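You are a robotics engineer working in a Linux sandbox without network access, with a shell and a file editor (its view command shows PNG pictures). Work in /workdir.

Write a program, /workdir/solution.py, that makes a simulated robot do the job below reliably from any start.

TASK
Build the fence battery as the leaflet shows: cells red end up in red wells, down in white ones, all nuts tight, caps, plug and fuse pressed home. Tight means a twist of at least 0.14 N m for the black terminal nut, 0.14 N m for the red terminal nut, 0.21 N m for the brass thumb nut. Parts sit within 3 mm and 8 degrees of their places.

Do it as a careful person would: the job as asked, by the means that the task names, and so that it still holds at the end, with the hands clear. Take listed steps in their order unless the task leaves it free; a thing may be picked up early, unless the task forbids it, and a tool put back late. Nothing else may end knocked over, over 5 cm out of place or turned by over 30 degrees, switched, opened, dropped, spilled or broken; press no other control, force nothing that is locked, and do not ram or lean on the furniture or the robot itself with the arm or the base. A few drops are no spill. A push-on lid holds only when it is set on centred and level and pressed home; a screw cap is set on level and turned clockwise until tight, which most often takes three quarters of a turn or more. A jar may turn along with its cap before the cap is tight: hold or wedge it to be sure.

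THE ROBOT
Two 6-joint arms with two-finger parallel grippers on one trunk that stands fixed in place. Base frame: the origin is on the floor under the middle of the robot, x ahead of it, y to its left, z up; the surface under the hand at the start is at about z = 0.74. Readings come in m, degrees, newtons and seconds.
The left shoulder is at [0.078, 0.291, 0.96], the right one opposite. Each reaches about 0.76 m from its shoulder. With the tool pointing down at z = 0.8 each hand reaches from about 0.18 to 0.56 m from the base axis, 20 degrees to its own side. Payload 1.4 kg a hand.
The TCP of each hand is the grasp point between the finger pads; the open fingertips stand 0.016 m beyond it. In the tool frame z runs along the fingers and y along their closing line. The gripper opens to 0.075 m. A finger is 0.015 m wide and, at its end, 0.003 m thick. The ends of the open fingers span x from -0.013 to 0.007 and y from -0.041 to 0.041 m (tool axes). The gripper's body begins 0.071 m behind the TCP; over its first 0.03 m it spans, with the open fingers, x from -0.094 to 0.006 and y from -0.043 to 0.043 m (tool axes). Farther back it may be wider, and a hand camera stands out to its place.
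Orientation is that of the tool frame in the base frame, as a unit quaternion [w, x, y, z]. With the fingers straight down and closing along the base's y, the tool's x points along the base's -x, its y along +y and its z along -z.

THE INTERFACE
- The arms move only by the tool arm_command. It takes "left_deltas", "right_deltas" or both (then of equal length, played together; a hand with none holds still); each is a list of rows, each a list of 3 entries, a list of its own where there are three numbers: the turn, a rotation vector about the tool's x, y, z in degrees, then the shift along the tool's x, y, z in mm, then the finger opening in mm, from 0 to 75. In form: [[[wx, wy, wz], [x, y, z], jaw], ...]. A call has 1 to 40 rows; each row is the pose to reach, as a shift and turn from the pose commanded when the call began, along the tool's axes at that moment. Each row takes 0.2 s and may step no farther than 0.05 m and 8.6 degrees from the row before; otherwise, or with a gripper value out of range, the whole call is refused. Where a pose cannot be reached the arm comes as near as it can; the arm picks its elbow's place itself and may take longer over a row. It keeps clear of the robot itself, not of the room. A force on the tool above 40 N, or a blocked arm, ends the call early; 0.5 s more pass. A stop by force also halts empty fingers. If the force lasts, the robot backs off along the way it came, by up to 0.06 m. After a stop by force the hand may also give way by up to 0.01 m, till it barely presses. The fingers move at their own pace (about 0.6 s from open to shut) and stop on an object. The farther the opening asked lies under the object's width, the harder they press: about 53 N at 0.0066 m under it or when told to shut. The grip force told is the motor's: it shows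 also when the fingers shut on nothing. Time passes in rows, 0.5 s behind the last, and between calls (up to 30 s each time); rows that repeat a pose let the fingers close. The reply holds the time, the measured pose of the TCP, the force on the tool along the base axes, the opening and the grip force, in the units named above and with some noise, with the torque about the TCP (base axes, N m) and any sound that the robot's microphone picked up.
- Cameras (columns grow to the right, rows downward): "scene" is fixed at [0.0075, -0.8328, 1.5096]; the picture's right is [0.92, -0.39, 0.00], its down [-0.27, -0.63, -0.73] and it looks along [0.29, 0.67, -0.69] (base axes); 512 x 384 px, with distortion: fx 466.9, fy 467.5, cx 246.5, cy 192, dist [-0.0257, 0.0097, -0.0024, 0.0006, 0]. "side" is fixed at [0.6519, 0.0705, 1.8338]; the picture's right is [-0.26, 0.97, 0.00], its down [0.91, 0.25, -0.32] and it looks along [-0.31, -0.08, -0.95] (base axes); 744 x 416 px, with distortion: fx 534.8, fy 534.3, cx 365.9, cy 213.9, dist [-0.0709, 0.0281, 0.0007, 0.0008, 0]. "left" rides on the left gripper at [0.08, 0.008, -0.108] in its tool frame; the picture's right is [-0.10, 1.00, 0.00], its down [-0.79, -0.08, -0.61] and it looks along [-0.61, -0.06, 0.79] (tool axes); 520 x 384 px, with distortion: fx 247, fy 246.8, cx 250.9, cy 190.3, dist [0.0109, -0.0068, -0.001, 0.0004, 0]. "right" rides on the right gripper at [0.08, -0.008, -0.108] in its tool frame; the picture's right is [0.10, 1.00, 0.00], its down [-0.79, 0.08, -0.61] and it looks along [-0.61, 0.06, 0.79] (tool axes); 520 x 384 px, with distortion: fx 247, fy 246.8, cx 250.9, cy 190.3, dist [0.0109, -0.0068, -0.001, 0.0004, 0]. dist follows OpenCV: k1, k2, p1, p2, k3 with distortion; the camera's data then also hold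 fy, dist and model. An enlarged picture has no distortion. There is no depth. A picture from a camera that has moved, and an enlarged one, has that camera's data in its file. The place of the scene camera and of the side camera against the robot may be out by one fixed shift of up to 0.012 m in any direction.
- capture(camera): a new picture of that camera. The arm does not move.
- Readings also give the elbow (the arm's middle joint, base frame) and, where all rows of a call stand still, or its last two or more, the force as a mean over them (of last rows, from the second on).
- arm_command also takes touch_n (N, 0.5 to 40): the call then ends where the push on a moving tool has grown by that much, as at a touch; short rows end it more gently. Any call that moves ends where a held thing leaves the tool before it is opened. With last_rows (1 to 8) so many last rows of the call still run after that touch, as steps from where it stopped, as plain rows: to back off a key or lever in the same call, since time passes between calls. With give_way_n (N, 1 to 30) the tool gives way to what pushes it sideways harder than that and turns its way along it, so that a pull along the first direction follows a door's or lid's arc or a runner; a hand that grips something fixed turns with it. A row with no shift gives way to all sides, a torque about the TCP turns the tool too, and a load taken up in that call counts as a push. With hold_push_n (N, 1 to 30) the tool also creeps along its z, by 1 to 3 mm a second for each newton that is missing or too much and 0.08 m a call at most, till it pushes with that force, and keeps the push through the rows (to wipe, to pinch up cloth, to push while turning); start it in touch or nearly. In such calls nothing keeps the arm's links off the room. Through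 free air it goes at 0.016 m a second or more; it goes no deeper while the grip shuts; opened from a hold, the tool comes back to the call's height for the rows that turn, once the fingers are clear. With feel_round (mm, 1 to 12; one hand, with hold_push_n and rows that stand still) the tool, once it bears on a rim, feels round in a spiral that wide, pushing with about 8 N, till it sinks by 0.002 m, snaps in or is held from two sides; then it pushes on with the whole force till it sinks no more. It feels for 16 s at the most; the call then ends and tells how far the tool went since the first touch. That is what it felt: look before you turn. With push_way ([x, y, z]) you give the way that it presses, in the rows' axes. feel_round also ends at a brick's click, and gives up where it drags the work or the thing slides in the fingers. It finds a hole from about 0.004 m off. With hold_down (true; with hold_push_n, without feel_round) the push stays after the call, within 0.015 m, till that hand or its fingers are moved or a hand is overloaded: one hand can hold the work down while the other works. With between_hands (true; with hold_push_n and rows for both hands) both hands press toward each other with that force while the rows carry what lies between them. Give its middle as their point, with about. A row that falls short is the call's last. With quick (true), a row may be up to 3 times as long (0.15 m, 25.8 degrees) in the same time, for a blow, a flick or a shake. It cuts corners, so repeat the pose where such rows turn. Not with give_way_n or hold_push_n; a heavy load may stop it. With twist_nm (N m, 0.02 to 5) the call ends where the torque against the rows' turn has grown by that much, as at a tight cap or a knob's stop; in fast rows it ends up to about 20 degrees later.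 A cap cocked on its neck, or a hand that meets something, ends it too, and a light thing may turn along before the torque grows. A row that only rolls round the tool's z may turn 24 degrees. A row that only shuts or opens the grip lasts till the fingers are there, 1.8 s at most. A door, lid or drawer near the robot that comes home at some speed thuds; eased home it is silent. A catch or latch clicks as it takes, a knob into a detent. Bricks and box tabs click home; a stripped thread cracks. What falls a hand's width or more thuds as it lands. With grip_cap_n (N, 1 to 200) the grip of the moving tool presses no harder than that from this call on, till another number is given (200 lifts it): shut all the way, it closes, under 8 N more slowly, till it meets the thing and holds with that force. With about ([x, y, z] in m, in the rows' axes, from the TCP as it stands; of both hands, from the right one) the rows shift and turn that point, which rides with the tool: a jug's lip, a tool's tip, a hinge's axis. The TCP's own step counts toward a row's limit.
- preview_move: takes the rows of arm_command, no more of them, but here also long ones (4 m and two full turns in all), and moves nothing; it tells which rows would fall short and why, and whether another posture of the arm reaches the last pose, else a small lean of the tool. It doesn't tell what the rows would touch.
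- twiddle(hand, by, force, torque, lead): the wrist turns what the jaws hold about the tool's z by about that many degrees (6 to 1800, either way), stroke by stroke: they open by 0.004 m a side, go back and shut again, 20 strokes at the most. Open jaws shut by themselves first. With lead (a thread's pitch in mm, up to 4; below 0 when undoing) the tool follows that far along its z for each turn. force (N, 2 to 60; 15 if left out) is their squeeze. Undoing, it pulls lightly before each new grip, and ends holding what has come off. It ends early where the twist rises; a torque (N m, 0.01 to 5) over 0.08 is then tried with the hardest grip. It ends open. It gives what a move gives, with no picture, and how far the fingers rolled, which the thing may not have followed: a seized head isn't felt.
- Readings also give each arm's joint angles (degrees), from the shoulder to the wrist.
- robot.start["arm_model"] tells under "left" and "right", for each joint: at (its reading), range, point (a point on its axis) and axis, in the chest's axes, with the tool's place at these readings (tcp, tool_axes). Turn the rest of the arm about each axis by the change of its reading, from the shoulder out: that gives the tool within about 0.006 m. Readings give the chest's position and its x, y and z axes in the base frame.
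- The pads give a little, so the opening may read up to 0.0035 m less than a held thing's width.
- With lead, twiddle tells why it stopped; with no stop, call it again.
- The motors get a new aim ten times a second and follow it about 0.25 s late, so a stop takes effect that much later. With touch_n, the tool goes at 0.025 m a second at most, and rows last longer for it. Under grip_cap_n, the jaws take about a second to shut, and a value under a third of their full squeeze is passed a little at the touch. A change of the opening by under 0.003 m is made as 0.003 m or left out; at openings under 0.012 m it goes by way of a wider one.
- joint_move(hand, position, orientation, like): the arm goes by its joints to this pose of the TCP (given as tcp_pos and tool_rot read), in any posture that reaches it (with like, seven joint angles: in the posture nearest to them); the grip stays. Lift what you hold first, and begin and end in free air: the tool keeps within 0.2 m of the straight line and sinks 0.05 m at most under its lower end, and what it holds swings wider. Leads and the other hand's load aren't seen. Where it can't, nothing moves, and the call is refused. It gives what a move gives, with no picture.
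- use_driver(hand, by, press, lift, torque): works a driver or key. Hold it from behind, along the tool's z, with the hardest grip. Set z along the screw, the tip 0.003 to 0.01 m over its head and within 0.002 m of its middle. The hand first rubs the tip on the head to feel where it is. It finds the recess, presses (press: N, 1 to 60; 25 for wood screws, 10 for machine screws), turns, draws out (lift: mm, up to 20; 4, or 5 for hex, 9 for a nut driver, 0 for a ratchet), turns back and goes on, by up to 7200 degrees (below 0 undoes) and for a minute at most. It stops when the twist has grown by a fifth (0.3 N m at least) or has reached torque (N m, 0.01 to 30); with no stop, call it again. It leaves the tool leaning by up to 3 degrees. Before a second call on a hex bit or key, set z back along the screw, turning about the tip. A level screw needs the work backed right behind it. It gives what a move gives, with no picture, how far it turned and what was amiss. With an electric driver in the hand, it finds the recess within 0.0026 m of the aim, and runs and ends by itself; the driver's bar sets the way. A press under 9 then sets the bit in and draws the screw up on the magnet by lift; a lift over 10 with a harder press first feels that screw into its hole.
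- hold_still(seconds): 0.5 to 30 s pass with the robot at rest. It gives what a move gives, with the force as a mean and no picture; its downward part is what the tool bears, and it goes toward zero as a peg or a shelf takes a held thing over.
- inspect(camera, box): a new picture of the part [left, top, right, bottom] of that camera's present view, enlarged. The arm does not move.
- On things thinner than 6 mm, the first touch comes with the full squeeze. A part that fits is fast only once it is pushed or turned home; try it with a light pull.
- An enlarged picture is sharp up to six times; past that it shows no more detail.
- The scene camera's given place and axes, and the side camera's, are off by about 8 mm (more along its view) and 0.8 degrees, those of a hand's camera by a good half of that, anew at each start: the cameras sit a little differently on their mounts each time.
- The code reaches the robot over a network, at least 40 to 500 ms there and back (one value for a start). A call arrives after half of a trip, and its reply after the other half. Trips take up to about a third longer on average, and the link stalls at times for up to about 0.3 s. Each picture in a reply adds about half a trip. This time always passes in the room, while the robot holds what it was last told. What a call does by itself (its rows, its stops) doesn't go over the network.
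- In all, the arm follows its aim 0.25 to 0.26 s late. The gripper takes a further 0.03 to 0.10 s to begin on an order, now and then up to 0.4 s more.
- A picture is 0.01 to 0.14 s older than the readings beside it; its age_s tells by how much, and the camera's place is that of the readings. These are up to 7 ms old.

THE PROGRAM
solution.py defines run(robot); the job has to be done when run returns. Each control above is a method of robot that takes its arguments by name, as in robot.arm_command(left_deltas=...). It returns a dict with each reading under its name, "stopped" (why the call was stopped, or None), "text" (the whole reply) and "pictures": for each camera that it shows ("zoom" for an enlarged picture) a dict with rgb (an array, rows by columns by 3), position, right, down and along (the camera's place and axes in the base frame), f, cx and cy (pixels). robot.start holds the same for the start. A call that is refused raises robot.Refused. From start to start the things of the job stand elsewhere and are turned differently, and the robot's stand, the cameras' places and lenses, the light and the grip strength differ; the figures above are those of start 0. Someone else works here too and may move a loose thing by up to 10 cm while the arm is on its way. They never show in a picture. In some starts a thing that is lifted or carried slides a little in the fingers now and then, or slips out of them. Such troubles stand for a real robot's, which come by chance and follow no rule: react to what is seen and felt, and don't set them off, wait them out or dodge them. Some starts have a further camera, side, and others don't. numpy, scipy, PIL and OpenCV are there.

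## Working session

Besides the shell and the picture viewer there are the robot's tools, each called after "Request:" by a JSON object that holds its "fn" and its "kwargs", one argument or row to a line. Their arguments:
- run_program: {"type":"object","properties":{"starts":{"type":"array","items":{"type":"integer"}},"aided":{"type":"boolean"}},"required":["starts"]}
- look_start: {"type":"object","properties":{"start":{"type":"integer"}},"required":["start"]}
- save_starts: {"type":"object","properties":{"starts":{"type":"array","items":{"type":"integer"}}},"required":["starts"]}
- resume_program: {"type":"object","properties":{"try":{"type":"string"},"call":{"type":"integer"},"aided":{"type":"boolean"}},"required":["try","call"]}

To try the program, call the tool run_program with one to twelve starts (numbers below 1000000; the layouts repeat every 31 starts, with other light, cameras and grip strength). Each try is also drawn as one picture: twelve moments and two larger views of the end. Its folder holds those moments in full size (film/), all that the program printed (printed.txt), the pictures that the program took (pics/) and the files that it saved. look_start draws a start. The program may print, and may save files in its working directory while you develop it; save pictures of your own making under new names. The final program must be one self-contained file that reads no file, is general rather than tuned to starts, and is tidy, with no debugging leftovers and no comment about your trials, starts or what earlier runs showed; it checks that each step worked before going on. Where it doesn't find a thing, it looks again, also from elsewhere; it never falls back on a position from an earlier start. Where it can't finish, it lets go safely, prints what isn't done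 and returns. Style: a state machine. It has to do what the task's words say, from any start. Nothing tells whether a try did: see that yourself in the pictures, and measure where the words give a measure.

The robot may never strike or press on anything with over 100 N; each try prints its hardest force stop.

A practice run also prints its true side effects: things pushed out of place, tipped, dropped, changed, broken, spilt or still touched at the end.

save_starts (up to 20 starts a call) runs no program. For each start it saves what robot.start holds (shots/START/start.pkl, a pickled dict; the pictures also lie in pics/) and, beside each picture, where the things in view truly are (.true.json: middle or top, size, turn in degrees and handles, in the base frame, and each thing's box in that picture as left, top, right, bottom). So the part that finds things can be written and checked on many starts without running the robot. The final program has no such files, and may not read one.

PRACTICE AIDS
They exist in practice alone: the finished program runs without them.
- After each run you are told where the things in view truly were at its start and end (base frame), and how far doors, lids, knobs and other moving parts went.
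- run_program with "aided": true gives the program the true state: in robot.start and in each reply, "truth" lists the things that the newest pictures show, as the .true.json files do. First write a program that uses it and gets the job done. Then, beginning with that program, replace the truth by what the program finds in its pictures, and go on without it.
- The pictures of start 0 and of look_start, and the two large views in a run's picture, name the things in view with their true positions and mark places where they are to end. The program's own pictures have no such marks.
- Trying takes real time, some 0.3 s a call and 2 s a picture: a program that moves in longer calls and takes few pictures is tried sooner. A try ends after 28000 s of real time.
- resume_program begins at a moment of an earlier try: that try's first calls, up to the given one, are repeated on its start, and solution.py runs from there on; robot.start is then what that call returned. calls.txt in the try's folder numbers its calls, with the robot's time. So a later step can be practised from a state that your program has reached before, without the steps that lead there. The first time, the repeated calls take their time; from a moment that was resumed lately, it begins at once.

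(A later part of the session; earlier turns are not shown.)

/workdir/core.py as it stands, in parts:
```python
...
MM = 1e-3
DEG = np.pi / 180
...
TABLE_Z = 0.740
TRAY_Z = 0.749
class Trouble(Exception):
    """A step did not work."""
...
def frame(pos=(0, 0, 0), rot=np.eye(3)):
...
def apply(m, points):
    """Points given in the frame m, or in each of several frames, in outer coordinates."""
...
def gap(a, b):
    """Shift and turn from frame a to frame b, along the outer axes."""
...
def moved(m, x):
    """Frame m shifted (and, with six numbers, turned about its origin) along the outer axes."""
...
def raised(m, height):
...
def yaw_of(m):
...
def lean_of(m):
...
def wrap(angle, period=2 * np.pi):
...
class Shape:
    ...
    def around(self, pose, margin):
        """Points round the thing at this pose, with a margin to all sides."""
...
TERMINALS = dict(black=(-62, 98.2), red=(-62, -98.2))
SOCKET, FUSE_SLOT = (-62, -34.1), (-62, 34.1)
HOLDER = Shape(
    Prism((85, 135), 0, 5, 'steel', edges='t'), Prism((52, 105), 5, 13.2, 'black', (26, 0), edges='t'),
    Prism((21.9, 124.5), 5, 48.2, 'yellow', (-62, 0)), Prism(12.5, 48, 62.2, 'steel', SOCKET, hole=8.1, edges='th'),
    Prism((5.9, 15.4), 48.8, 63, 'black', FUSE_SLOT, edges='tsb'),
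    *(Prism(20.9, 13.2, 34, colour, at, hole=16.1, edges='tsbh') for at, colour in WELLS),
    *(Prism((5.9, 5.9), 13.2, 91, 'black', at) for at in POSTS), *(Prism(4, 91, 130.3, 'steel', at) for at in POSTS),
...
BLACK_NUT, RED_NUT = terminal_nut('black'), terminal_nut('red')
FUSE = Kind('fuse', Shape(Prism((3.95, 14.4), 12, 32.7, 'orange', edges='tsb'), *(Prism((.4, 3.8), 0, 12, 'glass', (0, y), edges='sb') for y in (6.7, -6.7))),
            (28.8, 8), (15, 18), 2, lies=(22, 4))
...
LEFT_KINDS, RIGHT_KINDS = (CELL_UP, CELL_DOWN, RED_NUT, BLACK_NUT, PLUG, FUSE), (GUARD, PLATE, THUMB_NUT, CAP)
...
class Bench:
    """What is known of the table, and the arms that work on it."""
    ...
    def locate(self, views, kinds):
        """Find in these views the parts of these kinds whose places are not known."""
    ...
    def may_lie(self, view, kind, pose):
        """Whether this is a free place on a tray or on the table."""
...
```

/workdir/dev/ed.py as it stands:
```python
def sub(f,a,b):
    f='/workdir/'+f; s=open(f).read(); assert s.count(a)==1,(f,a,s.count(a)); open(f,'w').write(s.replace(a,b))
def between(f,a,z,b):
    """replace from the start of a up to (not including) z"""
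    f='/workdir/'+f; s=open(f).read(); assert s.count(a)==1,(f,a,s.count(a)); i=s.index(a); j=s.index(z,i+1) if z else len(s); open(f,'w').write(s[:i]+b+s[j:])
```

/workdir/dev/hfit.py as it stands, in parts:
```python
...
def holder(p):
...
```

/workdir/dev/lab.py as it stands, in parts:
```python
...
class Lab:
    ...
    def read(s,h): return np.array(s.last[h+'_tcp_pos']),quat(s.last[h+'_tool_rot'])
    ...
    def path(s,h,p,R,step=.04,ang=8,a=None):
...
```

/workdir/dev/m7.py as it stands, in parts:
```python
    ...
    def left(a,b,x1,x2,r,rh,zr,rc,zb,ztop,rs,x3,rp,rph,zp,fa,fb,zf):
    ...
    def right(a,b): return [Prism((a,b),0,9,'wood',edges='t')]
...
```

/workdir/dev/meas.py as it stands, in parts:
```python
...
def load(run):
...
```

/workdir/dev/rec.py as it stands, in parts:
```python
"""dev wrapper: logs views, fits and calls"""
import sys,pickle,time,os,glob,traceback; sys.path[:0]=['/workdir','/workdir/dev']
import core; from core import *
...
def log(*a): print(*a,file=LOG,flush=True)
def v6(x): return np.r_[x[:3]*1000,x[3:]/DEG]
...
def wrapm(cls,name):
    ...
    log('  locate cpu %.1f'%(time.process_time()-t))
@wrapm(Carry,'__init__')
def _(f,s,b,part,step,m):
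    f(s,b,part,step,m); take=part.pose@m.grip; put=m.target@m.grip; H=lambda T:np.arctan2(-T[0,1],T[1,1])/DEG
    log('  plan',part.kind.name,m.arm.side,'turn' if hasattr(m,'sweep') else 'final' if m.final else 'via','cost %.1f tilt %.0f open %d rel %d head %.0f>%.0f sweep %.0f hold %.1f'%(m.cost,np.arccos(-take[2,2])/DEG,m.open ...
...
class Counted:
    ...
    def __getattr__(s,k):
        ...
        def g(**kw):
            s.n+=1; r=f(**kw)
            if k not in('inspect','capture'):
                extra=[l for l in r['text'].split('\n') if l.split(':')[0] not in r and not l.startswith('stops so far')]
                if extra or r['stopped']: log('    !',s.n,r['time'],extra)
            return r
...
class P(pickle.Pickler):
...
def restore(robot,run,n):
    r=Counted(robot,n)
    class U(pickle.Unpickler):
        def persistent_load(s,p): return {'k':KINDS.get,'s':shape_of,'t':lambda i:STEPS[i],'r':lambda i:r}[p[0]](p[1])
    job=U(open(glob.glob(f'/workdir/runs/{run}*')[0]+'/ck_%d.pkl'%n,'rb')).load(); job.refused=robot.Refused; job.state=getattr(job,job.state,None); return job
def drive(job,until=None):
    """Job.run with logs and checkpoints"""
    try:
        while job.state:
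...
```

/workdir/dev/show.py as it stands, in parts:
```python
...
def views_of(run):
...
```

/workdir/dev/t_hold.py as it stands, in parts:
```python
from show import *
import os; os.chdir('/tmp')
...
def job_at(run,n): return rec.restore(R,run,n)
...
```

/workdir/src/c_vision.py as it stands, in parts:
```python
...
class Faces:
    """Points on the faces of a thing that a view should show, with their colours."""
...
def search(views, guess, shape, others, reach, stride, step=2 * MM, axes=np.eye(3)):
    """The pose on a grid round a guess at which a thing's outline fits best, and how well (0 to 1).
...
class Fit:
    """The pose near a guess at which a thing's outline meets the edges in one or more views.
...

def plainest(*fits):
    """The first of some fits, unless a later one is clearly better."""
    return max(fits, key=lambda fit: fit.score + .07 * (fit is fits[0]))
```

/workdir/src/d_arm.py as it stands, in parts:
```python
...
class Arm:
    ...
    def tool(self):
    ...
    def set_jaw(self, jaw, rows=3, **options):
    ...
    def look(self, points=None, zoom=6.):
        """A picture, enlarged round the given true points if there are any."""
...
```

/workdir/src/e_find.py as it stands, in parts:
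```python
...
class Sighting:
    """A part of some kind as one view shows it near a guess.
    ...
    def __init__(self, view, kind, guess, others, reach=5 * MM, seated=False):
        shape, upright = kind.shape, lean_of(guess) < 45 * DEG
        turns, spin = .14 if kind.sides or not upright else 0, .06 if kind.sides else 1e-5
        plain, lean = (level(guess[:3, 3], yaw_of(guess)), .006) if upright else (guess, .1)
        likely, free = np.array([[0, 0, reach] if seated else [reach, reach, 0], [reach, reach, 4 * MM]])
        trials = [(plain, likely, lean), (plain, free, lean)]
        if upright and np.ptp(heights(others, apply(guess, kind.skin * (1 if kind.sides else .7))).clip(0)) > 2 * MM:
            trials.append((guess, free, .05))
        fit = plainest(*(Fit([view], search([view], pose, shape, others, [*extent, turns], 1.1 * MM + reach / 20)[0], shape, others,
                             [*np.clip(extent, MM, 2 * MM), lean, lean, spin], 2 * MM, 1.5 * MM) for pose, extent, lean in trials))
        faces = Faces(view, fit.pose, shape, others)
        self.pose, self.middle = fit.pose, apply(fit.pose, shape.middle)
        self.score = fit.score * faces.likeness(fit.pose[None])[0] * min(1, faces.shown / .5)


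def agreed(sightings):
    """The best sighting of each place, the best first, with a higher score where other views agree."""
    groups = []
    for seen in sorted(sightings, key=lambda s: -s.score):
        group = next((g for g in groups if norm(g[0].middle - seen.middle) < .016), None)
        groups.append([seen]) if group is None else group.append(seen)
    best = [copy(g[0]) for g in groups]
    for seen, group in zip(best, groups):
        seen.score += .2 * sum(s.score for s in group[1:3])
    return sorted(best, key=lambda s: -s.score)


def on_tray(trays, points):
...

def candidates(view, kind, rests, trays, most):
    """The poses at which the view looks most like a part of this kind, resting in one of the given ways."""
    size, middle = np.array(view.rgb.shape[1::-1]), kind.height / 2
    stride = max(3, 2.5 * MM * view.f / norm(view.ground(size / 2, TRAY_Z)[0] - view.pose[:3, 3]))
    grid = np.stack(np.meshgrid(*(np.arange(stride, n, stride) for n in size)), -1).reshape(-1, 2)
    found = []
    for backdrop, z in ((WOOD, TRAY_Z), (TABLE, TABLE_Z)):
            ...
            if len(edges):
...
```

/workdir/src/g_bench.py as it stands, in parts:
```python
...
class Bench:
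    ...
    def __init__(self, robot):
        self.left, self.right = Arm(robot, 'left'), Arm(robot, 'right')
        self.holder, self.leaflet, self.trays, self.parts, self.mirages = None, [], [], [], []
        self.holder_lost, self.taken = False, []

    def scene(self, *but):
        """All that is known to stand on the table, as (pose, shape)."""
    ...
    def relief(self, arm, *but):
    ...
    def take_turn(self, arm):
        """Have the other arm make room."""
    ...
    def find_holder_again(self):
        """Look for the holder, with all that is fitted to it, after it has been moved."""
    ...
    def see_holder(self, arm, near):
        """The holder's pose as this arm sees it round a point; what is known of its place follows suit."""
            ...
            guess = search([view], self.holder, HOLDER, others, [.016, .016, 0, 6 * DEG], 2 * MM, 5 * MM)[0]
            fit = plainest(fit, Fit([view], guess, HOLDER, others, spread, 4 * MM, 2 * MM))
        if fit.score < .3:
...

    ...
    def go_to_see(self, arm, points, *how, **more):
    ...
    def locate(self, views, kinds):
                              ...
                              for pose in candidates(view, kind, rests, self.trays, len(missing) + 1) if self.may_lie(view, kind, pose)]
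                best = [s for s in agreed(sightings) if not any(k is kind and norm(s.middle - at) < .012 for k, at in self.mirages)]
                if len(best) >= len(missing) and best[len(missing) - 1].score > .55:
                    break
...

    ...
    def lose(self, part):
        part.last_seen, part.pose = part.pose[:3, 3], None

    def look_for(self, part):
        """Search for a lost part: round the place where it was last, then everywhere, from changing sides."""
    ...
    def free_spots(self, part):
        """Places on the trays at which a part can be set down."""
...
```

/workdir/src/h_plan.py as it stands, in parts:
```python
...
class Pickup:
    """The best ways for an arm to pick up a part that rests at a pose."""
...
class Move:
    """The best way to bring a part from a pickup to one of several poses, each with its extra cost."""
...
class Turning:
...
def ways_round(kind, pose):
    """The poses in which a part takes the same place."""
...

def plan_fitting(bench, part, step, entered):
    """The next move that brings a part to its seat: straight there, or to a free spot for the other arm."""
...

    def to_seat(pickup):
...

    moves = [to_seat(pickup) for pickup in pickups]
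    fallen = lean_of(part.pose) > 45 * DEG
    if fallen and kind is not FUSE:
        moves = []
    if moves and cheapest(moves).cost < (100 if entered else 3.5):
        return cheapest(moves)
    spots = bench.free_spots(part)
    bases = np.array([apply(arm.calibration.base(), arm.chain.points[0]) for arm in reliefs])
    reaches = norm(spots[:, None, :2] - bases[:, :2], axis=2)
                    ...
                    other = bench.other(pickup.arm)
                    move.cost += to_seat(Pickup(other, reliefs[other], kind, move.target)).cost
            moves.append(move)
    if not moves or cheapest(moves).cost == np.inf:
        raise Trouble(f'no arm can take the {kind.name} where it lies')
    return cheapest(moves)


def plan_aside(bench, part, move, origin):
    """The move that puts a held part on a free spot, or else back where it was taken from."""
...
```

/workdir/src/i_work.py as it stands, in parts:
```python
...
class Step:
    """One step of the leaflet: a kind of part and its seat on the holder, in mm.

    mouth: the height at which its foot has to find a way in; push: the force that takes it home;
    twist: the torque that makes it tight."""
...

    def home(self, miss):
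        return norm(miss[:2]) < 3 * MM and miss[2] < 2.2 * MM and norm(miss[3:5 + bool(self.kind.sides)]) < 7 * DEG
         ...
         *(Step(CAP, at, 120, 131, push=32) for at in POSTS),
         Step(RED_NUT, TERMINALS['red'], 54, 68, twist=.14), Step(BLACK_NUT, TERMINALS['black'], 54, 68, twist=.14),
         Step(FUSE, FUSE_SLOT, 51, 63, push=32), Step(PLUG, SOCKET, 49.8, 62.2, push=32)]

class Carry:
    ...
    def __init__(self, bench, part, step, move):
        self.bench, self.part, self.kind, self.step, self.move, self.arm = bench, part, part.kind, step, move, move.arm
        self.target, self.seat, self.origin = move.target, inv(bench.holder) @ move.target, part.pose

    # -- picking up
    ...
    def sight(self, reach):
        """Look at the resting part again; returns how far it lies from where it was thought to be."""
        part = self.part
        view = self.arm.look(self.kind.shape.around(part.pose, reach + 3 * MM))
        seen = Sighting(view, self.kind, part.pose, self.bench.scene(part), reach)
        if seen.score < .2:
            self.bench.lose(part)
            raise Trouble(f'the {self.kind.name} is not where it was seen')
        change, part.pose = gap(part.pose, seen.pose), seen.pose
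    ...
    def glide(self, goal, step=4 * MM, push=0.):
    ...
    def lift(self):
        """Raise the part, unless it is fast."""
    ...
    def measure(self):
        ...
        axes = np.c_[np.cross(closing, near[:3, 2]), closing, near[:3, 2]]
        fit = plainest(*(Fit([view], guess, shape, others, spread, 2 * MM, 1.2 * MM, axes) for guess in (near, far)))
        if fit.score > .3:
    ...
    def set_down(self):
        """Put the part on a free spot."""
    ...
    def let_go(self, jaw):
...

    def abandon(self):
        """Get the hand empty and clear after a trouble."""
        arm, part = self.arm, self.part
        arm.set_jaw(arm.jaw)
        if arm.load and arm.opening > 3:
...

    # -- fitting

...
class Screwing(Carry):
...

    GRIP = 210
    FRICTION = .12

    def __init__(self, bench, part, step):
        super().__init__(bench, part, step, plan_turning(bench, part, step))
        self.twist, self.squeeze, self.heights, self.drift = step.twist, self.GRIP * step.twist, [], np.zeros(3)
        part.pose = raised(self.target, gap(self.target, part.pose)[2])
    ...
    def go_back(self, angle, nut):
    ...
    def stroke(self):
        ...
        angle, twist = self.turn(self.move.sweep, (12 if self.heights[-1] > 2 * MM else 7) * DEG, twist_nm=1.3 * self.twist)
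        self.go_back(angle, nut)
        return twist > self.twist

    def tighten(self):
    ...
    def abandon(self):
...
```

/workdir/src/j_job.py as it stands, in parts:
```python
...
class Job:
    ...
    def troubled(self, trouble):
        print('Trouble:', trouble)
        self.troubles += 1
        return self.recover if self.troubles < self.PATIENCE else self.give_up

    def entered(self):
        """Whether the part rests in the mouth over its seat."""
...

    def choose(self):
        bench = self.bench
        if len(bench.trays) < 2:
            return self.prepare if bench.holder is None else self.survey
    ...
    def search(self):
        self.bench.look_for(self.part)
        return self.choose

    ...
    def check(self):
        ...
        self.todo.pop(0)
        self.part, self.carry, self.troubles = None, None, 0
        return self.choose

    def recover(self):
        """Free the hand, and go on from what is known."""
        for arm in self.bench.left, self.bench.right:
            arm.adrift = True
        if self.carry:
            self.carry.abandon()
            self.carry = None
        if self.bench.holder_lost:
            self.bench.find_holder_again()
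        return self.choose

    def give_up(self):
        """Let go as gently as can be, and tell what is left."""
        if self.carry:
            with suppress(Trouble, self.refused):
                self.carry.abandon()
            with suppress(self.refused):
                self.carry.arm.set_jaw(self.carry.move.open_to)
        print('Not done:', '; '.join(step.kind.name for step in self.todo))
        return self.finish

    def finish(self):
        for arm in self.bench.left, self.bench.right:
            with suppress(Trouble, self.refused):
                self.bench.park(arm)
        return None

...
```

```bash
cd /workdir && cat > /tmp/e.py <<'E'
import sys; sys.path[:0]=['/workdir/dev']
from ed import *
sub('src/e_find.py',"[*np.clip(extent, MM, 2 * MM), lean, lean, spin]","[*np.clip(extent, 1.2 * MM, 2 * MM), lean, lean, spin]")
sub('src/e_find.py',"""def candidates(""","""def grounded(trays, kind, pose):
    \"\"\"The pose set down on the tray or the table, if it is nearly there.\"\"\"
    floor = TRAY_Z if on_tray(trays, apply(pose, kind.shape.middle)) else TABLE_Z
    drop = floor - apply(pose, kind.shape.corners)[:, 2].min()
    return raised(pose, drop * (abs(drop) < 5 * MM and abs(np.sin(2 * lean_of(pose))) < .08))


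def candidates(""")
# bench
sub('src/g_bench.py',"self.parts, self.mirages = None","self.parts, self.doubted = None")
sub('src/g_bench.py',"""                best = [s for s in agreed(sightings) if not any(k is kind and norm(s.middle - at) < .012 for k, at in self.mirages)]
""","""                best = agreed(sightings, [at for k, at in self.doubted if k is kind])
""")
sub('src/e_find.py','''def agreed(sightings):
    """The best sighting of each place, the best first, with a higher score where other views agree."""''','''def agreed(sightings, doubted):
    """The best sighting of each place, the best first: better where other views agree, worse at doubted places."""''')
sub('src/e_find.py',"""        seen.score += .2 * sum(s.score for s in group[1:3])
""","""        seen.score += .2 * sum(s.score for s in group[1:3])
        seen.score *= .6 ** sum(norm(seen.middle - at) < .012 for at in doubted)
""")
sub('src/g_bench.py',"""        part.last_seen, part.pose = part.pose[:3, 3], None

""","""        part.last_seen, part.pose = apply(part.pose, part.kind.shape.middle), None
        self.doubted.append((part.kind, part.last_seen))

    def look_in_seat(self, part, step):
        \"\"\"See whether a part that was lost near its seat has come to rest there.\"\"\"
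        seat, shape = self.holder @ step.seat, part.kind.shape
        arm = self.left if step.seat[1, 3] > 0 else self.right
        if part.last_seen is None or norm((part.last_seen - seat[:3, 3])[:2]) > .06:
            return
        self.take_turn(arm)
        points = np.vstack([shape.around(raised(seat, height), 6 * MM) for height in (0, step.mouth)])
        if self.go_to_see(arm, points, slant=30 * DEG, lowest=.92):
            seat, view = self.see_holder(arm, seat[:3, 3]) @ step.seat, arm.look(points)
            seen = max((Sighting(view, part.kind, raised(seat, height), self.scene(), seated=True)
                        for height in np.arange(0, step.mouth + 4 * MM, 8 * MM)), key=lambda s: s.score)
            part.pose = seen.pose if seen.score > .45 else None

""")
# plan
between('src/h_plan.py',"def plan_fitting(","    fallen = lean_of(part.pose)","""def to_seat(bench, pickup, step, resting=None):
    \"\"\"The best move to a seat; a part that is already resting in its mouth keeps its way round.\"\"\"
    targets = ways_round(step.kind, bench.holder @ step.seat)
    move = Move(pickup, targets, step.mouth + .025, 0. if resting is None else 5 * np.abs(wrap(yaw_of(targets) - yaw_of(resting))))
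    move.final = True
    return move


def plan_fitting(bench, part, step, entered):
    \"\"\"The next move that brings a part to its seat: straight there, or to a free spot for the other arm.\"\"\"
    kind, reliefs = part.kind, {arm: bench.relief(arm, part) for arm in (bench.left, bench.right)}
    pickups = [Pickup(arm, relief, kind, part.pose) for arm, relief in reliefs.items()]
    moves = [to_seat(bench, pickup, step, part.pose if entered else None) for pickup in pickups]
""")
sub('src/h_plan.py',"(100 if entered else 3.5):","(100 if entered or kind is FUSE and not fallen else 3.5):")
sub('src/h_plan.py',"move.cost += to_seat(Pickup(other, reliefs[other], kind, move.target)).cost","move.cost += to_seat(bench, Pickup(other, reliefs[other], kind, move.target), step).cost")
sub('src/h_plan.py',"""        raise Trouble(f'no arm can take the""","""        bench.lose(part)
        raise Trouble(f'no arm can take the""")
between('src/h_plan.py',"def plan_aside(","    spots = bench.free_spots(part)\n    spots = spread_out","""def plan_onward(bench, part, step, move, origin):
    \"\"\"The next move of a held part: to the seat of the step if one is given, else to a free spot, else back to its origin.\"\"\"
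    pickup = copy(move.pickup)
    pickup.relief, pickup.grips = bench.relief(move.arm), inv(part.in_hand)[None]
    pickup.widths, pickup.jaws, pickup.costs = np.array([[move.width], [move.open_to], [0]])
    fitting = to_seat(bench, pickup, step) if step else None
    if fitting and fitting.cost < np.inf:
        return fitting
""")
# work
between('src/i_work.py',"    mouth: the height at which","    def home(","""    mouth: the height at which its foot has to find a way in; sink: how far it then goes in at least;
    push: the force that takes it home; twist: the torque that makes it tight.\"\"\"

    def __init__(self, kind, at, z, mouth, sink=2.5, push=0., twist=0.):
        self.kind, self.seat, self.mouth = kind, frame(np.r_[at, z] * MM), (mouth - z) * MM
        self.sink, self.push, self.twist = sink * MM, push, twist

    def entered(self, miss):
        \"\"\"Whether a part that lies so far from the seat is in the mouth.\"\"\"
        return miss[2] < self.mouth - self.sink and norm(miss[:2]) < 4 * MM and norm(miss[3:5]) < 20 * DEG

""")
sub('src/i_work.py',"Step(RED_NUT, TERMINALS['red'], 54, 68, twist=.14), Step(BLACK_NUT, TERMINALS['black'], 54, 68, twist=.14)","Step(RED_NUT, TERMINALS['red'], 55.5, 68, twist=.14), Step(BLACK_NUT, TERMINALS['black'], 55.5, 68, twist=.14)")
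sub('src/i_work.py',"Step(FUSE, FUSE_SLOT, 51, 63, push=32)","Step(FUSE, FUSE_SLOT, 51, 63, sink=1, push=32)")
sub('src/i_work.py',"""        self.bench, self.part, self.kind, self.step, self.move, self.arm = bench, part, part.kind, step, move, move.arm
        self.target, self.seat, self.origin = move.target, inv(bench.holder) @ move.target, part.pose
""","""        self.bench, self.part, self.kind, self.step, self.arm, self.origin = bench, part, part.kind, step, move.arm, part.pose
        self.take_on(move)

    def take_on(self, move):
        self.move, self.target, self.seat = move, move.target, inv(self.bench.holder) @ move.target
""")
sub('src/i_work.py',"""        part = self.part
        view = self.arm.look(self.kind.shape.around(part.pose, reach + 3 * MM))
        seen = Sighting(view, self.kind, part.pose, self.bench.scene(part), reach)
""","""        part, aside = self.part, gap(self.part.pose, self.target)[:3] * [1, 1, 0]
        seated = norm(aside) < 4 * MM and lean_of(part.pose) < 20 * DEG
        guess = moved(part.pose, aside) if seated else grounded(self.bench.trays, self.kind, part.pose)
        view = self.arm.look(self.kind.shape.around(guess, reach + 3 * MM))
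        seen = Sighting(view, self.kind, guess, self.bench.scene(part), reach, seated)
""")
between('src/i_work.py',"""    def abandon(self):
        \"\"\"Get the hand empty""","    # -- fitting","""    def back_off(self):
        \"\"\"Get the hand clear after a trouble; True if it still holds the part.\"\"\"
        arm = self.arm
        arm.set_jaw(arm.jaw)
        if arm.load and arm.opening > 3:
            self.move.width = arm.opening + arm.PAD_GIVE
            self.lift()
            return True
        if arm.load:
            self.let_go(arm.opening)
            self.bench.lose(self.part)
        elif arm.jaw == 0:
            arm.set_jaw(self.move.open_to)
        self.glide(raised(arm.tool(), .025), 6 * MM)
        return False

    def go_on(self, fit):
        \"\"\"Choose anew where to take the held part: to its seat if it is to be fitted, else aside.\"\"\"
        self.take_on(plan_onward(self.bench, self.part, self.step if fit else None, self.move, self.origin))

""")
sub('src/i_work.py',"""    def abandon(self):
        if self.arm.load:
            self.let_go(self.move.open_to)
        super().abandon()""","""    def back_off(self):
        if self.arm.load:
            self.let_go(self.move.open_to)
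        return super().back_off()""")
sub('src/i_work.py',"    GRIP = 210\n","")
sub('src/i_work.py',"step.twist, self.GRIP * step.twist, []","step.twist, 48, []")
sub('src/i_work.py',"""        self.go_back(angle, nut)
        return 1.25""","""        self.go_back(angle, nut)
        self.squeeze += 3
        return 1.25""")
# job
sub('src/j_job.py',"""        self.bench.look_for(self.part)
""","""        self.bench.look_in_seat(self.part, self.todo[0])
        if self.part.pose is None:
            self.bench.look_for(self.part)
""")
sub('src/j_job.py',"""        self.troubles += 1
""","""        self.troubles += 1
        if self.carry:
            self.carry.arm.shunned.append(self.carry.arm.tool())
""")
sub('src/j_job.py',"""        self.part, self.carry, self.troubles = None, None, 0
""","""        self.part, self.troubles, self.bench.left.shunned, self.bench.right.shunned = None, 0, [], []
""")
sub('src/j_job.py',"""    def choose(self):
        bench = self.bench
""","""    def choose(self):
        bench, self.carry = self.bench, None
""")
between('src/j_job.py',"    def recover(self):","    def finish(self):","""    def recover(self):
        \"\"\"Get the hand clear, and go on from what is known. A fuse cannot stand, so it is not put aside.\"\"\"
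        bench, carry = self.bench, self.carry
        bench.left.adrift = bench.right.adrift = True
        if not (carry and carry.back_off()):
            self.carry = None
        if bench.holder_lost:
            bench.find_holder_again()
        if not self.carry:
            return self.choose
        carry.go_on(self.troubles % 3 or carry.kind is FUSE)
        return self.insert if carry.move.final else self.set_down

    def give_up(self):
        \"\"\"Let go as gently as can be, and tell what is left.\"\"\"
        if self.carry:
            with suppress(Trouble, self.refused):
                if self.carry.back_off():
                    self.carry.go_on(False)
                    self.carry.set_down()
            with suppress(self.refused):
                self.carry.arm.set_jaw(self.carry.move.open_to)
        print('Not done:', '; '.join(step.kind.name for step in self.todo))
        return self.finish

""")
sub('dev/rec.py',"""@wrapm(Carry,'__init__')
def _(f,s,b,part,step,m):
    f(s,b,part,step,m); take=part.pose@m.grip;""","""@wrapm(Carry,'take_on')
def _(f,s,m):
    f(s,m); part=s.part; take=s.arm.tool() if part.pose is None else part.pose@m.grip;""")
sub('dev/rec.py',"""    job=U(open(glob.glob(f'/workdir/runs/{run}*')[0]+'/ck_%d.pkl'%n,'rb')).load(); job.refused=robot.Refused; job.state=getattr(job,job.state,None); return job""","""    job=U(open(glob.glob(f'/workdir/runs/{run}*')[0]+'/ck_%d.pkl'%n,'rb')).load(); job.refused=robot.Refused; job.state=getattr(job,job.state,None)
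    b=job.bench
    for o,k in((b,'doubted'),(b,'taken'),(b.left,'shunned'),(b.right,'shunned')): vars(o).setdefault(k,[])
    return job""")
sub('dev/rec.py',"""                if extra or r['stopped']: log""","""                extra+=[k for k in r if 'out of reach' in k]
                if extra or r['stopped']: log""")
E
python3 /tmp/e.py && python3 build.py && cat > dev/t_s3.py <<'E'
from t_hold import *
import time
def cks(run): return sorted(int(f.split('ck_')[1][:-4]) for f in glob.glob(f'/workdir/runs/{run}/ck_*.pkl'))
for run,ck,view,kind,seat in(('032_start15',107,49,FUSE,None),('032_start21',None,52,FUSE,None),('032_start5',338,144,RED_NUT,15),('032_start7',None,161,None,15),('032_start0',None,247,None,15)):
    d,get=views_of(run); v=get(view); L=open(f'/workdir/runs/{run}/log.txt').read().split('\n')
    i=[k for k,l in enumerate(L) if l.startswith(f'  sight {view} ')][0]; head=[l for l in L[:i] if l.startswith('==')][-1]; ck=int(head.split('call')[1].split()[0])
    job=job_at(run,ck); b=job.bench; part=job.part; kind=part.kind
    if seat: 
        st=job.todo[0]; g=raised(b.holder@st.seat,gap(b.holder@st.seat,part.pose)[2]); s=Sighting(v,kind,g,b.scene(part),10*MM,True); ref=b.holder@st.seat
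    else: g=grounded(b.trays,kind,part.pose); s=Sighting(v,kind,g,b.scene(part),10*MM); ref=b.trays[1][0]@frame([-.03,-.031,.009])
    print(run,head,L[i],'\n   ',kind.name,'guess',rec.v6(gap(ref,g)),'new %.2f'%s.score,rec.v6(gap(ref,s.pose)))
E
python3 dev/t_s3.py
```

```text
032_start15 == approach fuse call 107 t 179 cpu 72   sight 49 0.29 (fit 0.34) [ 1.5  1.3  1.3  0.1  0.3 -1. ] 
    fuse guess [ 1.08 -1.62  0.   -0.02 -0.36  0.4 ] new 0.59 [ 7.38 -0.26  1.31  0.08  0.15 -0.79]
032_start21 == grasp fuse call 113 t 254 cpu 94   sight 52 0.25 (fit 0.29) [-7.2  0.9  1.5 -0.3 -1.  -1.4] 
    fuse guess [ 6.22 -2.81  0.05  0.29  0.99  0.54] new 0.66 [ 0.6  -2.17  1.06 -0.04  0.03  0.05]
032_start5 == screw red terminal nut call 338 t 705 cpu 81   sight 144 0.14 (fit 0.20) [ 2.2 -9.4 -2.   0.   0.   0. ] 
    red terminal nut guess [0.   0.   4.79 0.   0.   0.  ] new 0.52 [-0.02  1.17  5.18 -0.04  0.06  0.  ]
032_start7 == screw red terminal nut call 372 t 708 cpu 97   sight 161 0.19 (fit 0.23) [ 3.1 -9.4  1.7 -0.   0.  -0. ] 
    red terminal nut guess [0.   0.   4.72 0.   0.   0.  ] new 0.62 [-0.29  1.24  4.86 -0.05  0.05  0.  ]
032_start0 == run_down red terminal nut call 716 t 1378 cpu 146   sight 247 0.29 (fit 0.34) [ 3.  -4.7  2.4 -0.1  0.1 -0. ] 
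    red terminal nut guess [ 0.    0.   -1.64  0.    0.    0.  ] new 0.64 [-0.96  1.45 -1.43 -0.06 -0.    0.  ]
```

```bash
cd /workdir && ls runs | tr '\n' ' '; cat > dev/t_find.py <<'E'
from t_hold import *
import time
for run in sys.argv[1:]:
    d,get=views_of(run); L=open(f'/workdir/runs/{run}/log.txt').read().split('\n')
    ck=int([l for l in L if l.startswith('== choose') or l.startswith('== approach')][2 if 0 else 1].split('call')[1].split()[0])
    job=job_at(run,ck); b=job.bench; old=[p.pose for p in b.parts]
    for p in b.parts: p.pose=None
    t=time.process_time()
    for side,kinds in(('right',RIGHT_KINDS),('left',LEFT_KINDS)):
        vs=[get(v.n) for v in d['views'] if v.side==side and v.tag in('survey','calibrate') and v.n<50]
        core.Bench.locate(b,[v for v in vs if v.tag=='survey']+[v for v in vs if v.tag!='survey'],kinds)
    out=[]
    for p in b.parts:
        if p.pose is None: out.append(p.kind.name+' MISSING'); continue
        g=min((gap(o,p.pose) for o,q in zip(old,b.parts) if q.kind is p.kind and o is not None),key=lambda g:norm(g[:3]))
        if norm(g[:3])>.002: out.append(p.kind.name+str(rec.v6(g)[:3].round(1)))
    print(run,ck,'cpu %.0f'%(time.process_time()-t),out)
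E
timeout 550 python3 dev/t_find.py $(ls runs | grep 032_)
```

```text
003_start0 004_start0 005_start0 006_start0 007_start0 008_start0 009_start0 009_start3 010_start9 011_start9 012_start9 013_start0 013_start13 013_start21 014_start14 015_start0 015_start1 015_start2 015_start3 016_start0 016_start14 017_start0 017_start3 018_start0 018_start3 019_start3 020_start3 021_start3 022_start3 023_start3 024_start3 024_start5 024_start8 025_start3 025_start8 026_start3 026_start5 027_start5 028_start5 029_start5 030_start5 031_start5 032_start0 032_start15 032_start21 032_start3 032_start5 032_start7 033_start0 034_start0 035_start0 035_start3 032_start0 111 cpu 95 ['link plate[ 6.2 -4.  -0.8]', 'brass thumb nut[ 71.  193.7   3.6]', 'red terminal nut[ 3.7 -0.5  2.5]', 'fuse[ 2.9 -0.3 -1.9]']
032_start15 107 cpu 68 []
032_start21 111 cpu 89 ['cell, red end up[1.7 0.8 1.3]', 'cell, red end down[-1.8 -1.1  1. ]', 'cell, red end down[-1.2  0.5  1.5]', 'white cap[ 1.1  0.1 -2.6]', 'red terminal nut[-0.8  1.1  2.2]']
032_start3 111 cpu 81 ['cell, red end up[-2.5 -1.4  1.2]', 'brass thumb nut[ 0.2  1.6 -3.9]', 'fuse[ 1.1 -1.2 -1.5]']
032_start5 106 cpu 59 ['cell, red end down[-1.4 -1.   1.1]', 'cell, red end down[ 2.5 -0.6 -4.2]', 'guard[ 3.3 -3.  -9.1]', 'white cap[ 6.1 -3.8 -8.7]', 'white cap[ 1.2 -0.9 -2.4]', 'fuse[ 2.1  1.1 -0. ]', 'plug[-2.7  1.8  3.3]']
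032_start7 109 cpu 71 ['cell, red end down[-1.5  0.4  1.5]', 'link plate[-1.3  0.6  1.6]', 'white cap[ 1.1 -0.8 -2.1]', 'plug[-1.5  1.   1.8]']
```

```bash
cd /workdir && cat > /tmp/e.py <<'E'
import sys; sys.path[:0]=['/workdir/dev']
from ed import *
between('src/e_find.py',"        fit = plainest(*(Fit([view], search(","        faces = Faces(view, fit.pose","""        fit = plainest(Fit([view], search([view], pose, shape, others, [*extent, turns], 1.1 * MM + reach / 20)[0], shape, others,
                           [*np.clip(extent, 1.2 * MM, 2 * MM), lean, lean, spin], 2 * MM, 1.5 * MM) for pose, extent, lean in trials)
""")
between('src/c_vision.py',"\n\ndef plainest(",None,'''
def plainest(fits):
    """The first of some fits, unless it is wanting and a later one is clearly better."""
    first = next(fits)
    return first if first.score > .72 else max([first, *fits], key=lambda fit: fit.score + .07 * (fit is first))
''')
sub('src/g_bench.py',"fit = plainest(fit, Fit([view], guess, HOLDER, others, spread, 4 * MM, 2 * MM))","fit = plainest(iter([fit, Fit([view], guess, HOLDER, others, spread, 4 * MM, 2 * MM)]))")
sub('src/i_work.py',"fit = plainest(*(Fit([view], guess, shape, others, spread, 2 * MM, 1.2 * MM, axes) for guess in (near, far)))","fit = plainest(Fit([view], guess, shape, others, spread, 2 * MM, 1.2 * MM, axes) for guess in (near, far))")
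sub('dev/t_find.py',"""out.append(p.kind.name+str(rec.v6(g)[:3].round(1)))""","""out.append(p.kind.name+str(rec.v6(g)[:3].round(1))+' at '+str((inv(b.trays[p.kind in LEFT_KINDS][0])@p.pose)[:3,3].__mul__(1000).round())+' lean %.0f'%(lean_of(p.pose)/DEG))""")
sub('dev/t_find.py',"norm(g[:3])>.002","norm(g[:3])>.004")
sub('dev/t_hold.py',"from show import *","import os; os.environ['OMP_NUM_THREADS']=os.environ['OPENBLAS_NUM_THREADS']='1'\nfrom show import *")
E
python3 /tmp/e.py && python3 build.py && (python3 dev/t_find.py 032_start0 & python3 dev/t_find.py 032_start5; wait); grep -h "part " runs/032_start0/log.txt | head -9;  grep -h "part " runs/032_start5/log.txt | head -8; python3 showtruth.py 5 | grep -i "guard\|cap\|holder"
```

```text
032_start5 106 cpu 58 ['cell, red end down[ 2.5 -0.6 -4.2] at [60. 28.  2.] lean 4', 'guard[ 3.3 -3.  -9.1] at [119.  -1.  10.] lean 1', 'white cap[ 6.1 -3.8 -8.7] at [ -52. -134.    4.] lean 6', 'plug[-2.7  1.8  3.3] at [-113. -121.    8.] lean 0']
032_start0 111 cpu 94 ['link plate[ 6.2 -4.  -0.8] at [21. 60.  7.] lean 0', 'brass thumb nut[ 71.  193.7   3.6] at [ 29. 221.  11.] lean 78', 'red terminal nut[ 3.7 -0.5  2.5] at [-30.  27.   8.] lean 0']
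  part link plate (array([  -3.3, -239. ,    7.7]), 'lean 0')
  part link plate (array([ -15.4, -455.3,    5.5]), 'lean 9')
  part brass thumb nut (array([ -75.5, -276. ,    7.8]), 'lean 0')
  part brass thumb nut (array([ -60.8, -289.1,   22. ]), 'lean 96')
  part guard (array([ 103.4, -296.8,   15.1]), 'lean 0')
  part white cap (array([ -72.3, -338.5,   11.3]), 'lean 0')
  part white cap (array([ -74.4, -382.6,   11.1]), 'lean 0')
  part cell, red end up (array([ 84.1, 200.6,   8.1]), 'lean 0')
  part cell, red end up (array([ 82.4, 262.4,   7.5]), 'lean 0')
  part link plate (array([  36.8, -251.7,    7.1]), 'lean 0')
  part link plate (array([  18.5, -369.4,    9.1]), 'lean 0')
  part brass thumb nut (array([ -67.7, -204.3,    7.8]), 'lean 0')
  part brass thumb nut (array([ -49.1, -258.8,    5.6]), 'lean 2')
  part guard (array([ 122.4, -325.6,   19.3]), 'lean 1')
  part white cap (array([-105.3, -381.3,   12.8]), 'lean 0')
  part white cap (array([ -70. , -429.6,   12.6]), 'lean 0')
  part cell, red end up (array([234.4, 359.3,   7.8]), 'lean 0')
   cell holder [0.32, -0.181, 0.806] [0.27, 0.17, 0.131] -81.0 0 [0.74, 0.871] {}
   clear terminal guard [0.488, -0.48, 0.769] [0.2, 0.088, 0.024] -90.0 0 [0.757, 0.781] {}
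   white stud cap [0.275, -0.568, 0.758] [0.018, 0.018, 0.018] -116.0 0 [0.749, 0.767] {}
```

```bash
cd /workdir && python3 - <<'E'
import sys; sys.path[:0]=['/workdir/dev']
from t_hold import *
d,get=views_of('032_start0'); print([(v.n,v.tag[:3]) for v in d['views'][:50] if v.side=='right'])
E
python3 dev/show.py 032_start0 20:29 3 0.9 plain
```

```text
[(3, 'fin'), (4, 'fin'), (5, 'fin'), (6, 'fin'), (7, 'cal'), (8, 'cal'), (9, 'cal'), (10, 'cal'), (11, 'cal'), (12, 'cal'), (13, 'cal'), (14, 'cal'), (15, 'cal'), (16, 'fin'), (17, 'sur'), (18, 'sur'), (19, 'sur'), (20, 'sur'), (21, 'sur'), (22, 'sur'), (23, 'sur'), (24, 'sur'), (25, 'sur'), (26, 'sur'), (27, 'sur'), (28, 'sur')]
```

View /workdir/v/a.png

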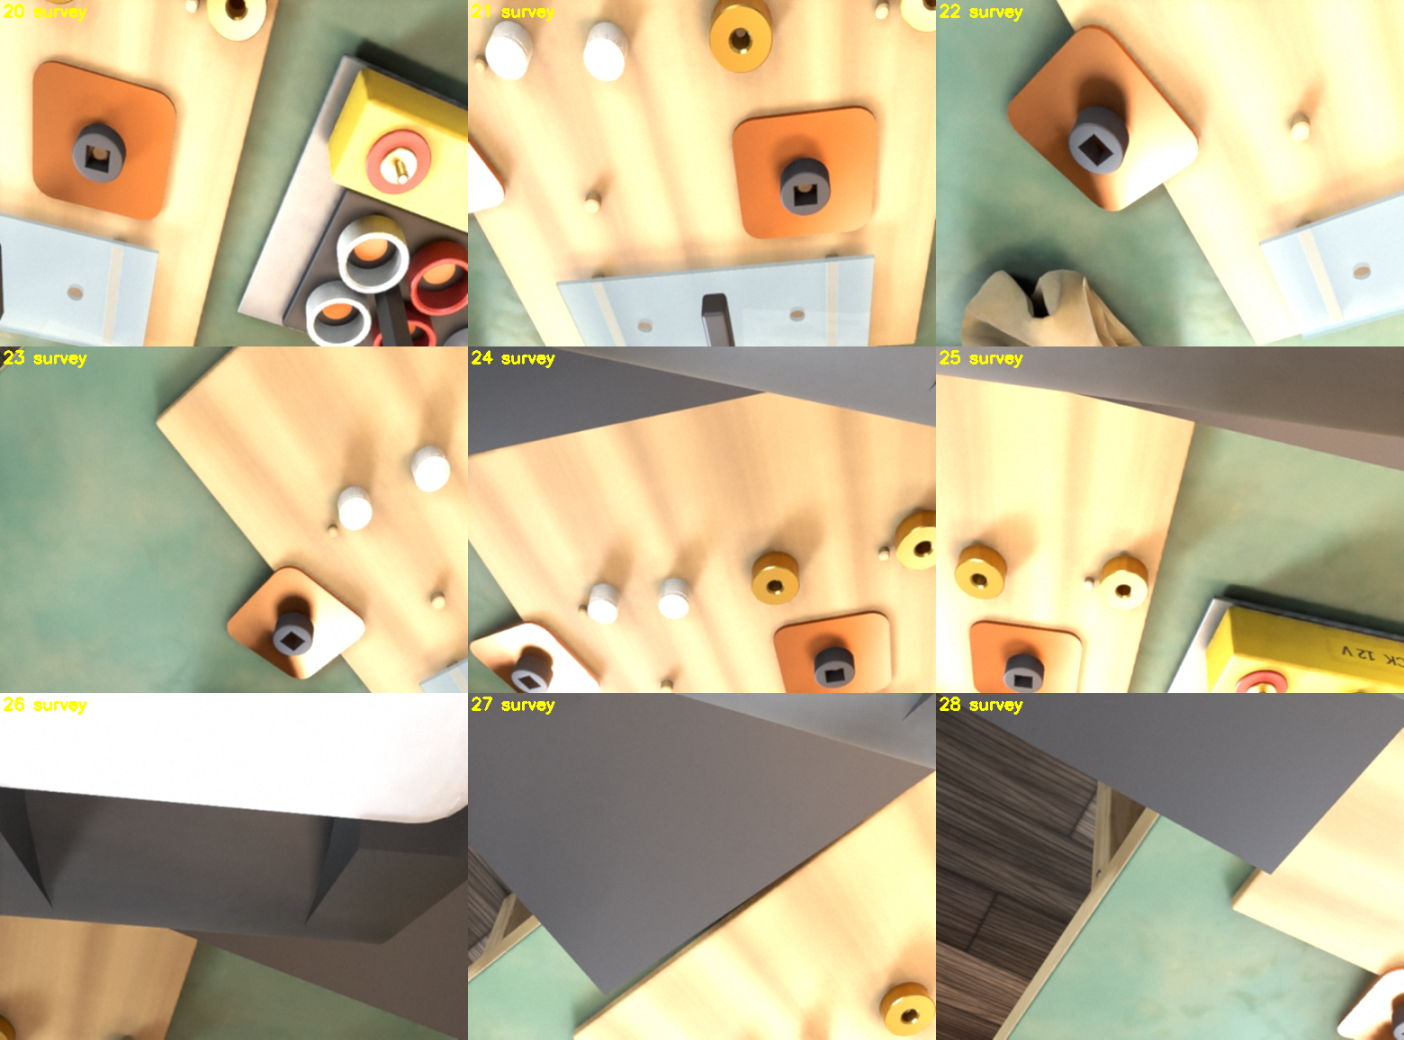

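```bash
cd /workdir && cat > dev/t_c.py <<'E'
from t_hold import *
run,name=sys.argv[1],sys.argv[2]; kind=getattr(core,name); d,get=views_of(run); L=open(f'/workdir/runs/{run}/log.txt').read().split('\n')
ck=int([l for l in L if l.startswith('== choose') or l.startswith('== approach')][1].split('call')[1].split()[0]); b=job_at(run,ck).bench
for p in b.parts:
    if p.kind is kind: p.pose=None
tray=b.trays[kind in LEFT_KINDS][0]
for n in eval('np.r_['+sys.argv[3]+']'):
    v=get(n)
    for rests in(kind.standing,kind.fallen):
        for pose in candidates(v,kind,rests,b.trays,4) if rests else ():
            s=Sighting(v,kind,pose,b.scene()); print(n,'up' if rests is kind.standing else 'lie',(inv(tray)@pose)[:3,3].__mul__(1000).round(),b.may_lie(v,kind,pose),'%.2f fit %.2f'%(s.score,s.fit),(inv(tray)@s.pose)[:3,3].__mul__(1000).round())
E
python3 dev/t_c.py 032_start0 THUMB_NUT 20,21,24,25 2>&1 | grep -v sight
```

```text
20 up [39. 83.  9.] True 0.23 fit 0.22 [37. 84.  9.]
20 up [ 35. 229.   0.] False 0.13 fit 0.00 [ 32. 224.   0.]
20 up [-6. 88.  9.] True 0.26 fit 0.26 [-3. 84.  9.]
20 up [16. 87.  9.] True 0.12 fit 0.13 [17. 87.  9.]
20 lie [ 31. 233.  14.] False 0.17 fit 0.49 [ 29. 230.  12.]
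20 lie [43. 86. 23.] True 0.29 fit 0.30 [44. 84. 23.]
20 lie [29. 42. 23.] True 0.25 fit 0.29 [28. 43. 23.]
20 lie [-37. 218.  14.] False 0.17 fit 0.48 [-37. 221.  13.]
21 up [-60.  34.   9.] True 0.82 fit 0.82 [-60.  34.   8.]
21 up [35. 37.  9.] True 0.33 fit 0.37 [34. 38.  9.]
21 up [-3. 38.  9.] True 0.25 fit 0.25 [-4. 38.  9.]
21 up [-5. 83.  9.] True 0.15 fit 0.20 [-4. 80.  9.]
21 lie [-55.  39.  23.] True 0.33 fit 0.36 [-57.  39.  22.]
21 lie [34. 32. 23.] True 0.25 fit 0.25 [31. 30. 22.]
21 lie [-10.  60.  23.] True 0.13 fit 0.10 [-14.  56.  22.]
21 lie [-18.  87.  23.] True 0.17 fit 0.20 [-16.  88.  23.]
24 up [-63.  40.   9.] True 0.74 fit 0.76 [-62.  39.   6.]
24 up [-8. 44.  9.] True 0.23 fit 0.24 [-9. 43.  9.]
24 up [ -49. -115.    9.] True 0.18 fit 0.31 [ -54. -118.    9.]
24 up [-19.  76.   9.] True 0.11 fit 0.16 [-19.  79.   9.]
24 lie [-76.  41.  23.] True 0.59 fit 0.62 [-75.  42.  22.]
24 lie [-22.  43.  23.] True 0.31 fit 0.31 [-23.  44.  22.]
24 lie [-11.  67.  23.] True 0.14 fit 0.19 [-8. 69. 22.]
24 lie [ -64. -121.   23.] True 0.17 fit 0.34 [ -60. -128.   25.]
25 up [-65.  36.   9.] True 0.73 fit 0.75 [-62.  34.   6.]
25 up [-37. 204.   0.] False 0.00 fit 0.00 [-37. 204.   0.]
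25 up [-28. 289.   0.] False 0.00 fit 0.00 [-28. 289.   0.]
25 up [-34. 253.   0.] False 0.00 fit 0.00 [-34. 253.   0.]
25 lie [-61.  36.  23.] True 0.55 fit 0.58 [-62.  34.  21.]
25 lie [-44. 189.  14.] False 0.52 fit 0.44 [-44. 186.  13.]
25 lie [-18.  74.  23.] True 0.24 fit 0.26 [-16.  76.  23.]
25 lie [-38. 255.  14.] False 0.43 fit 0.45 [-40. 258.  14.]
```

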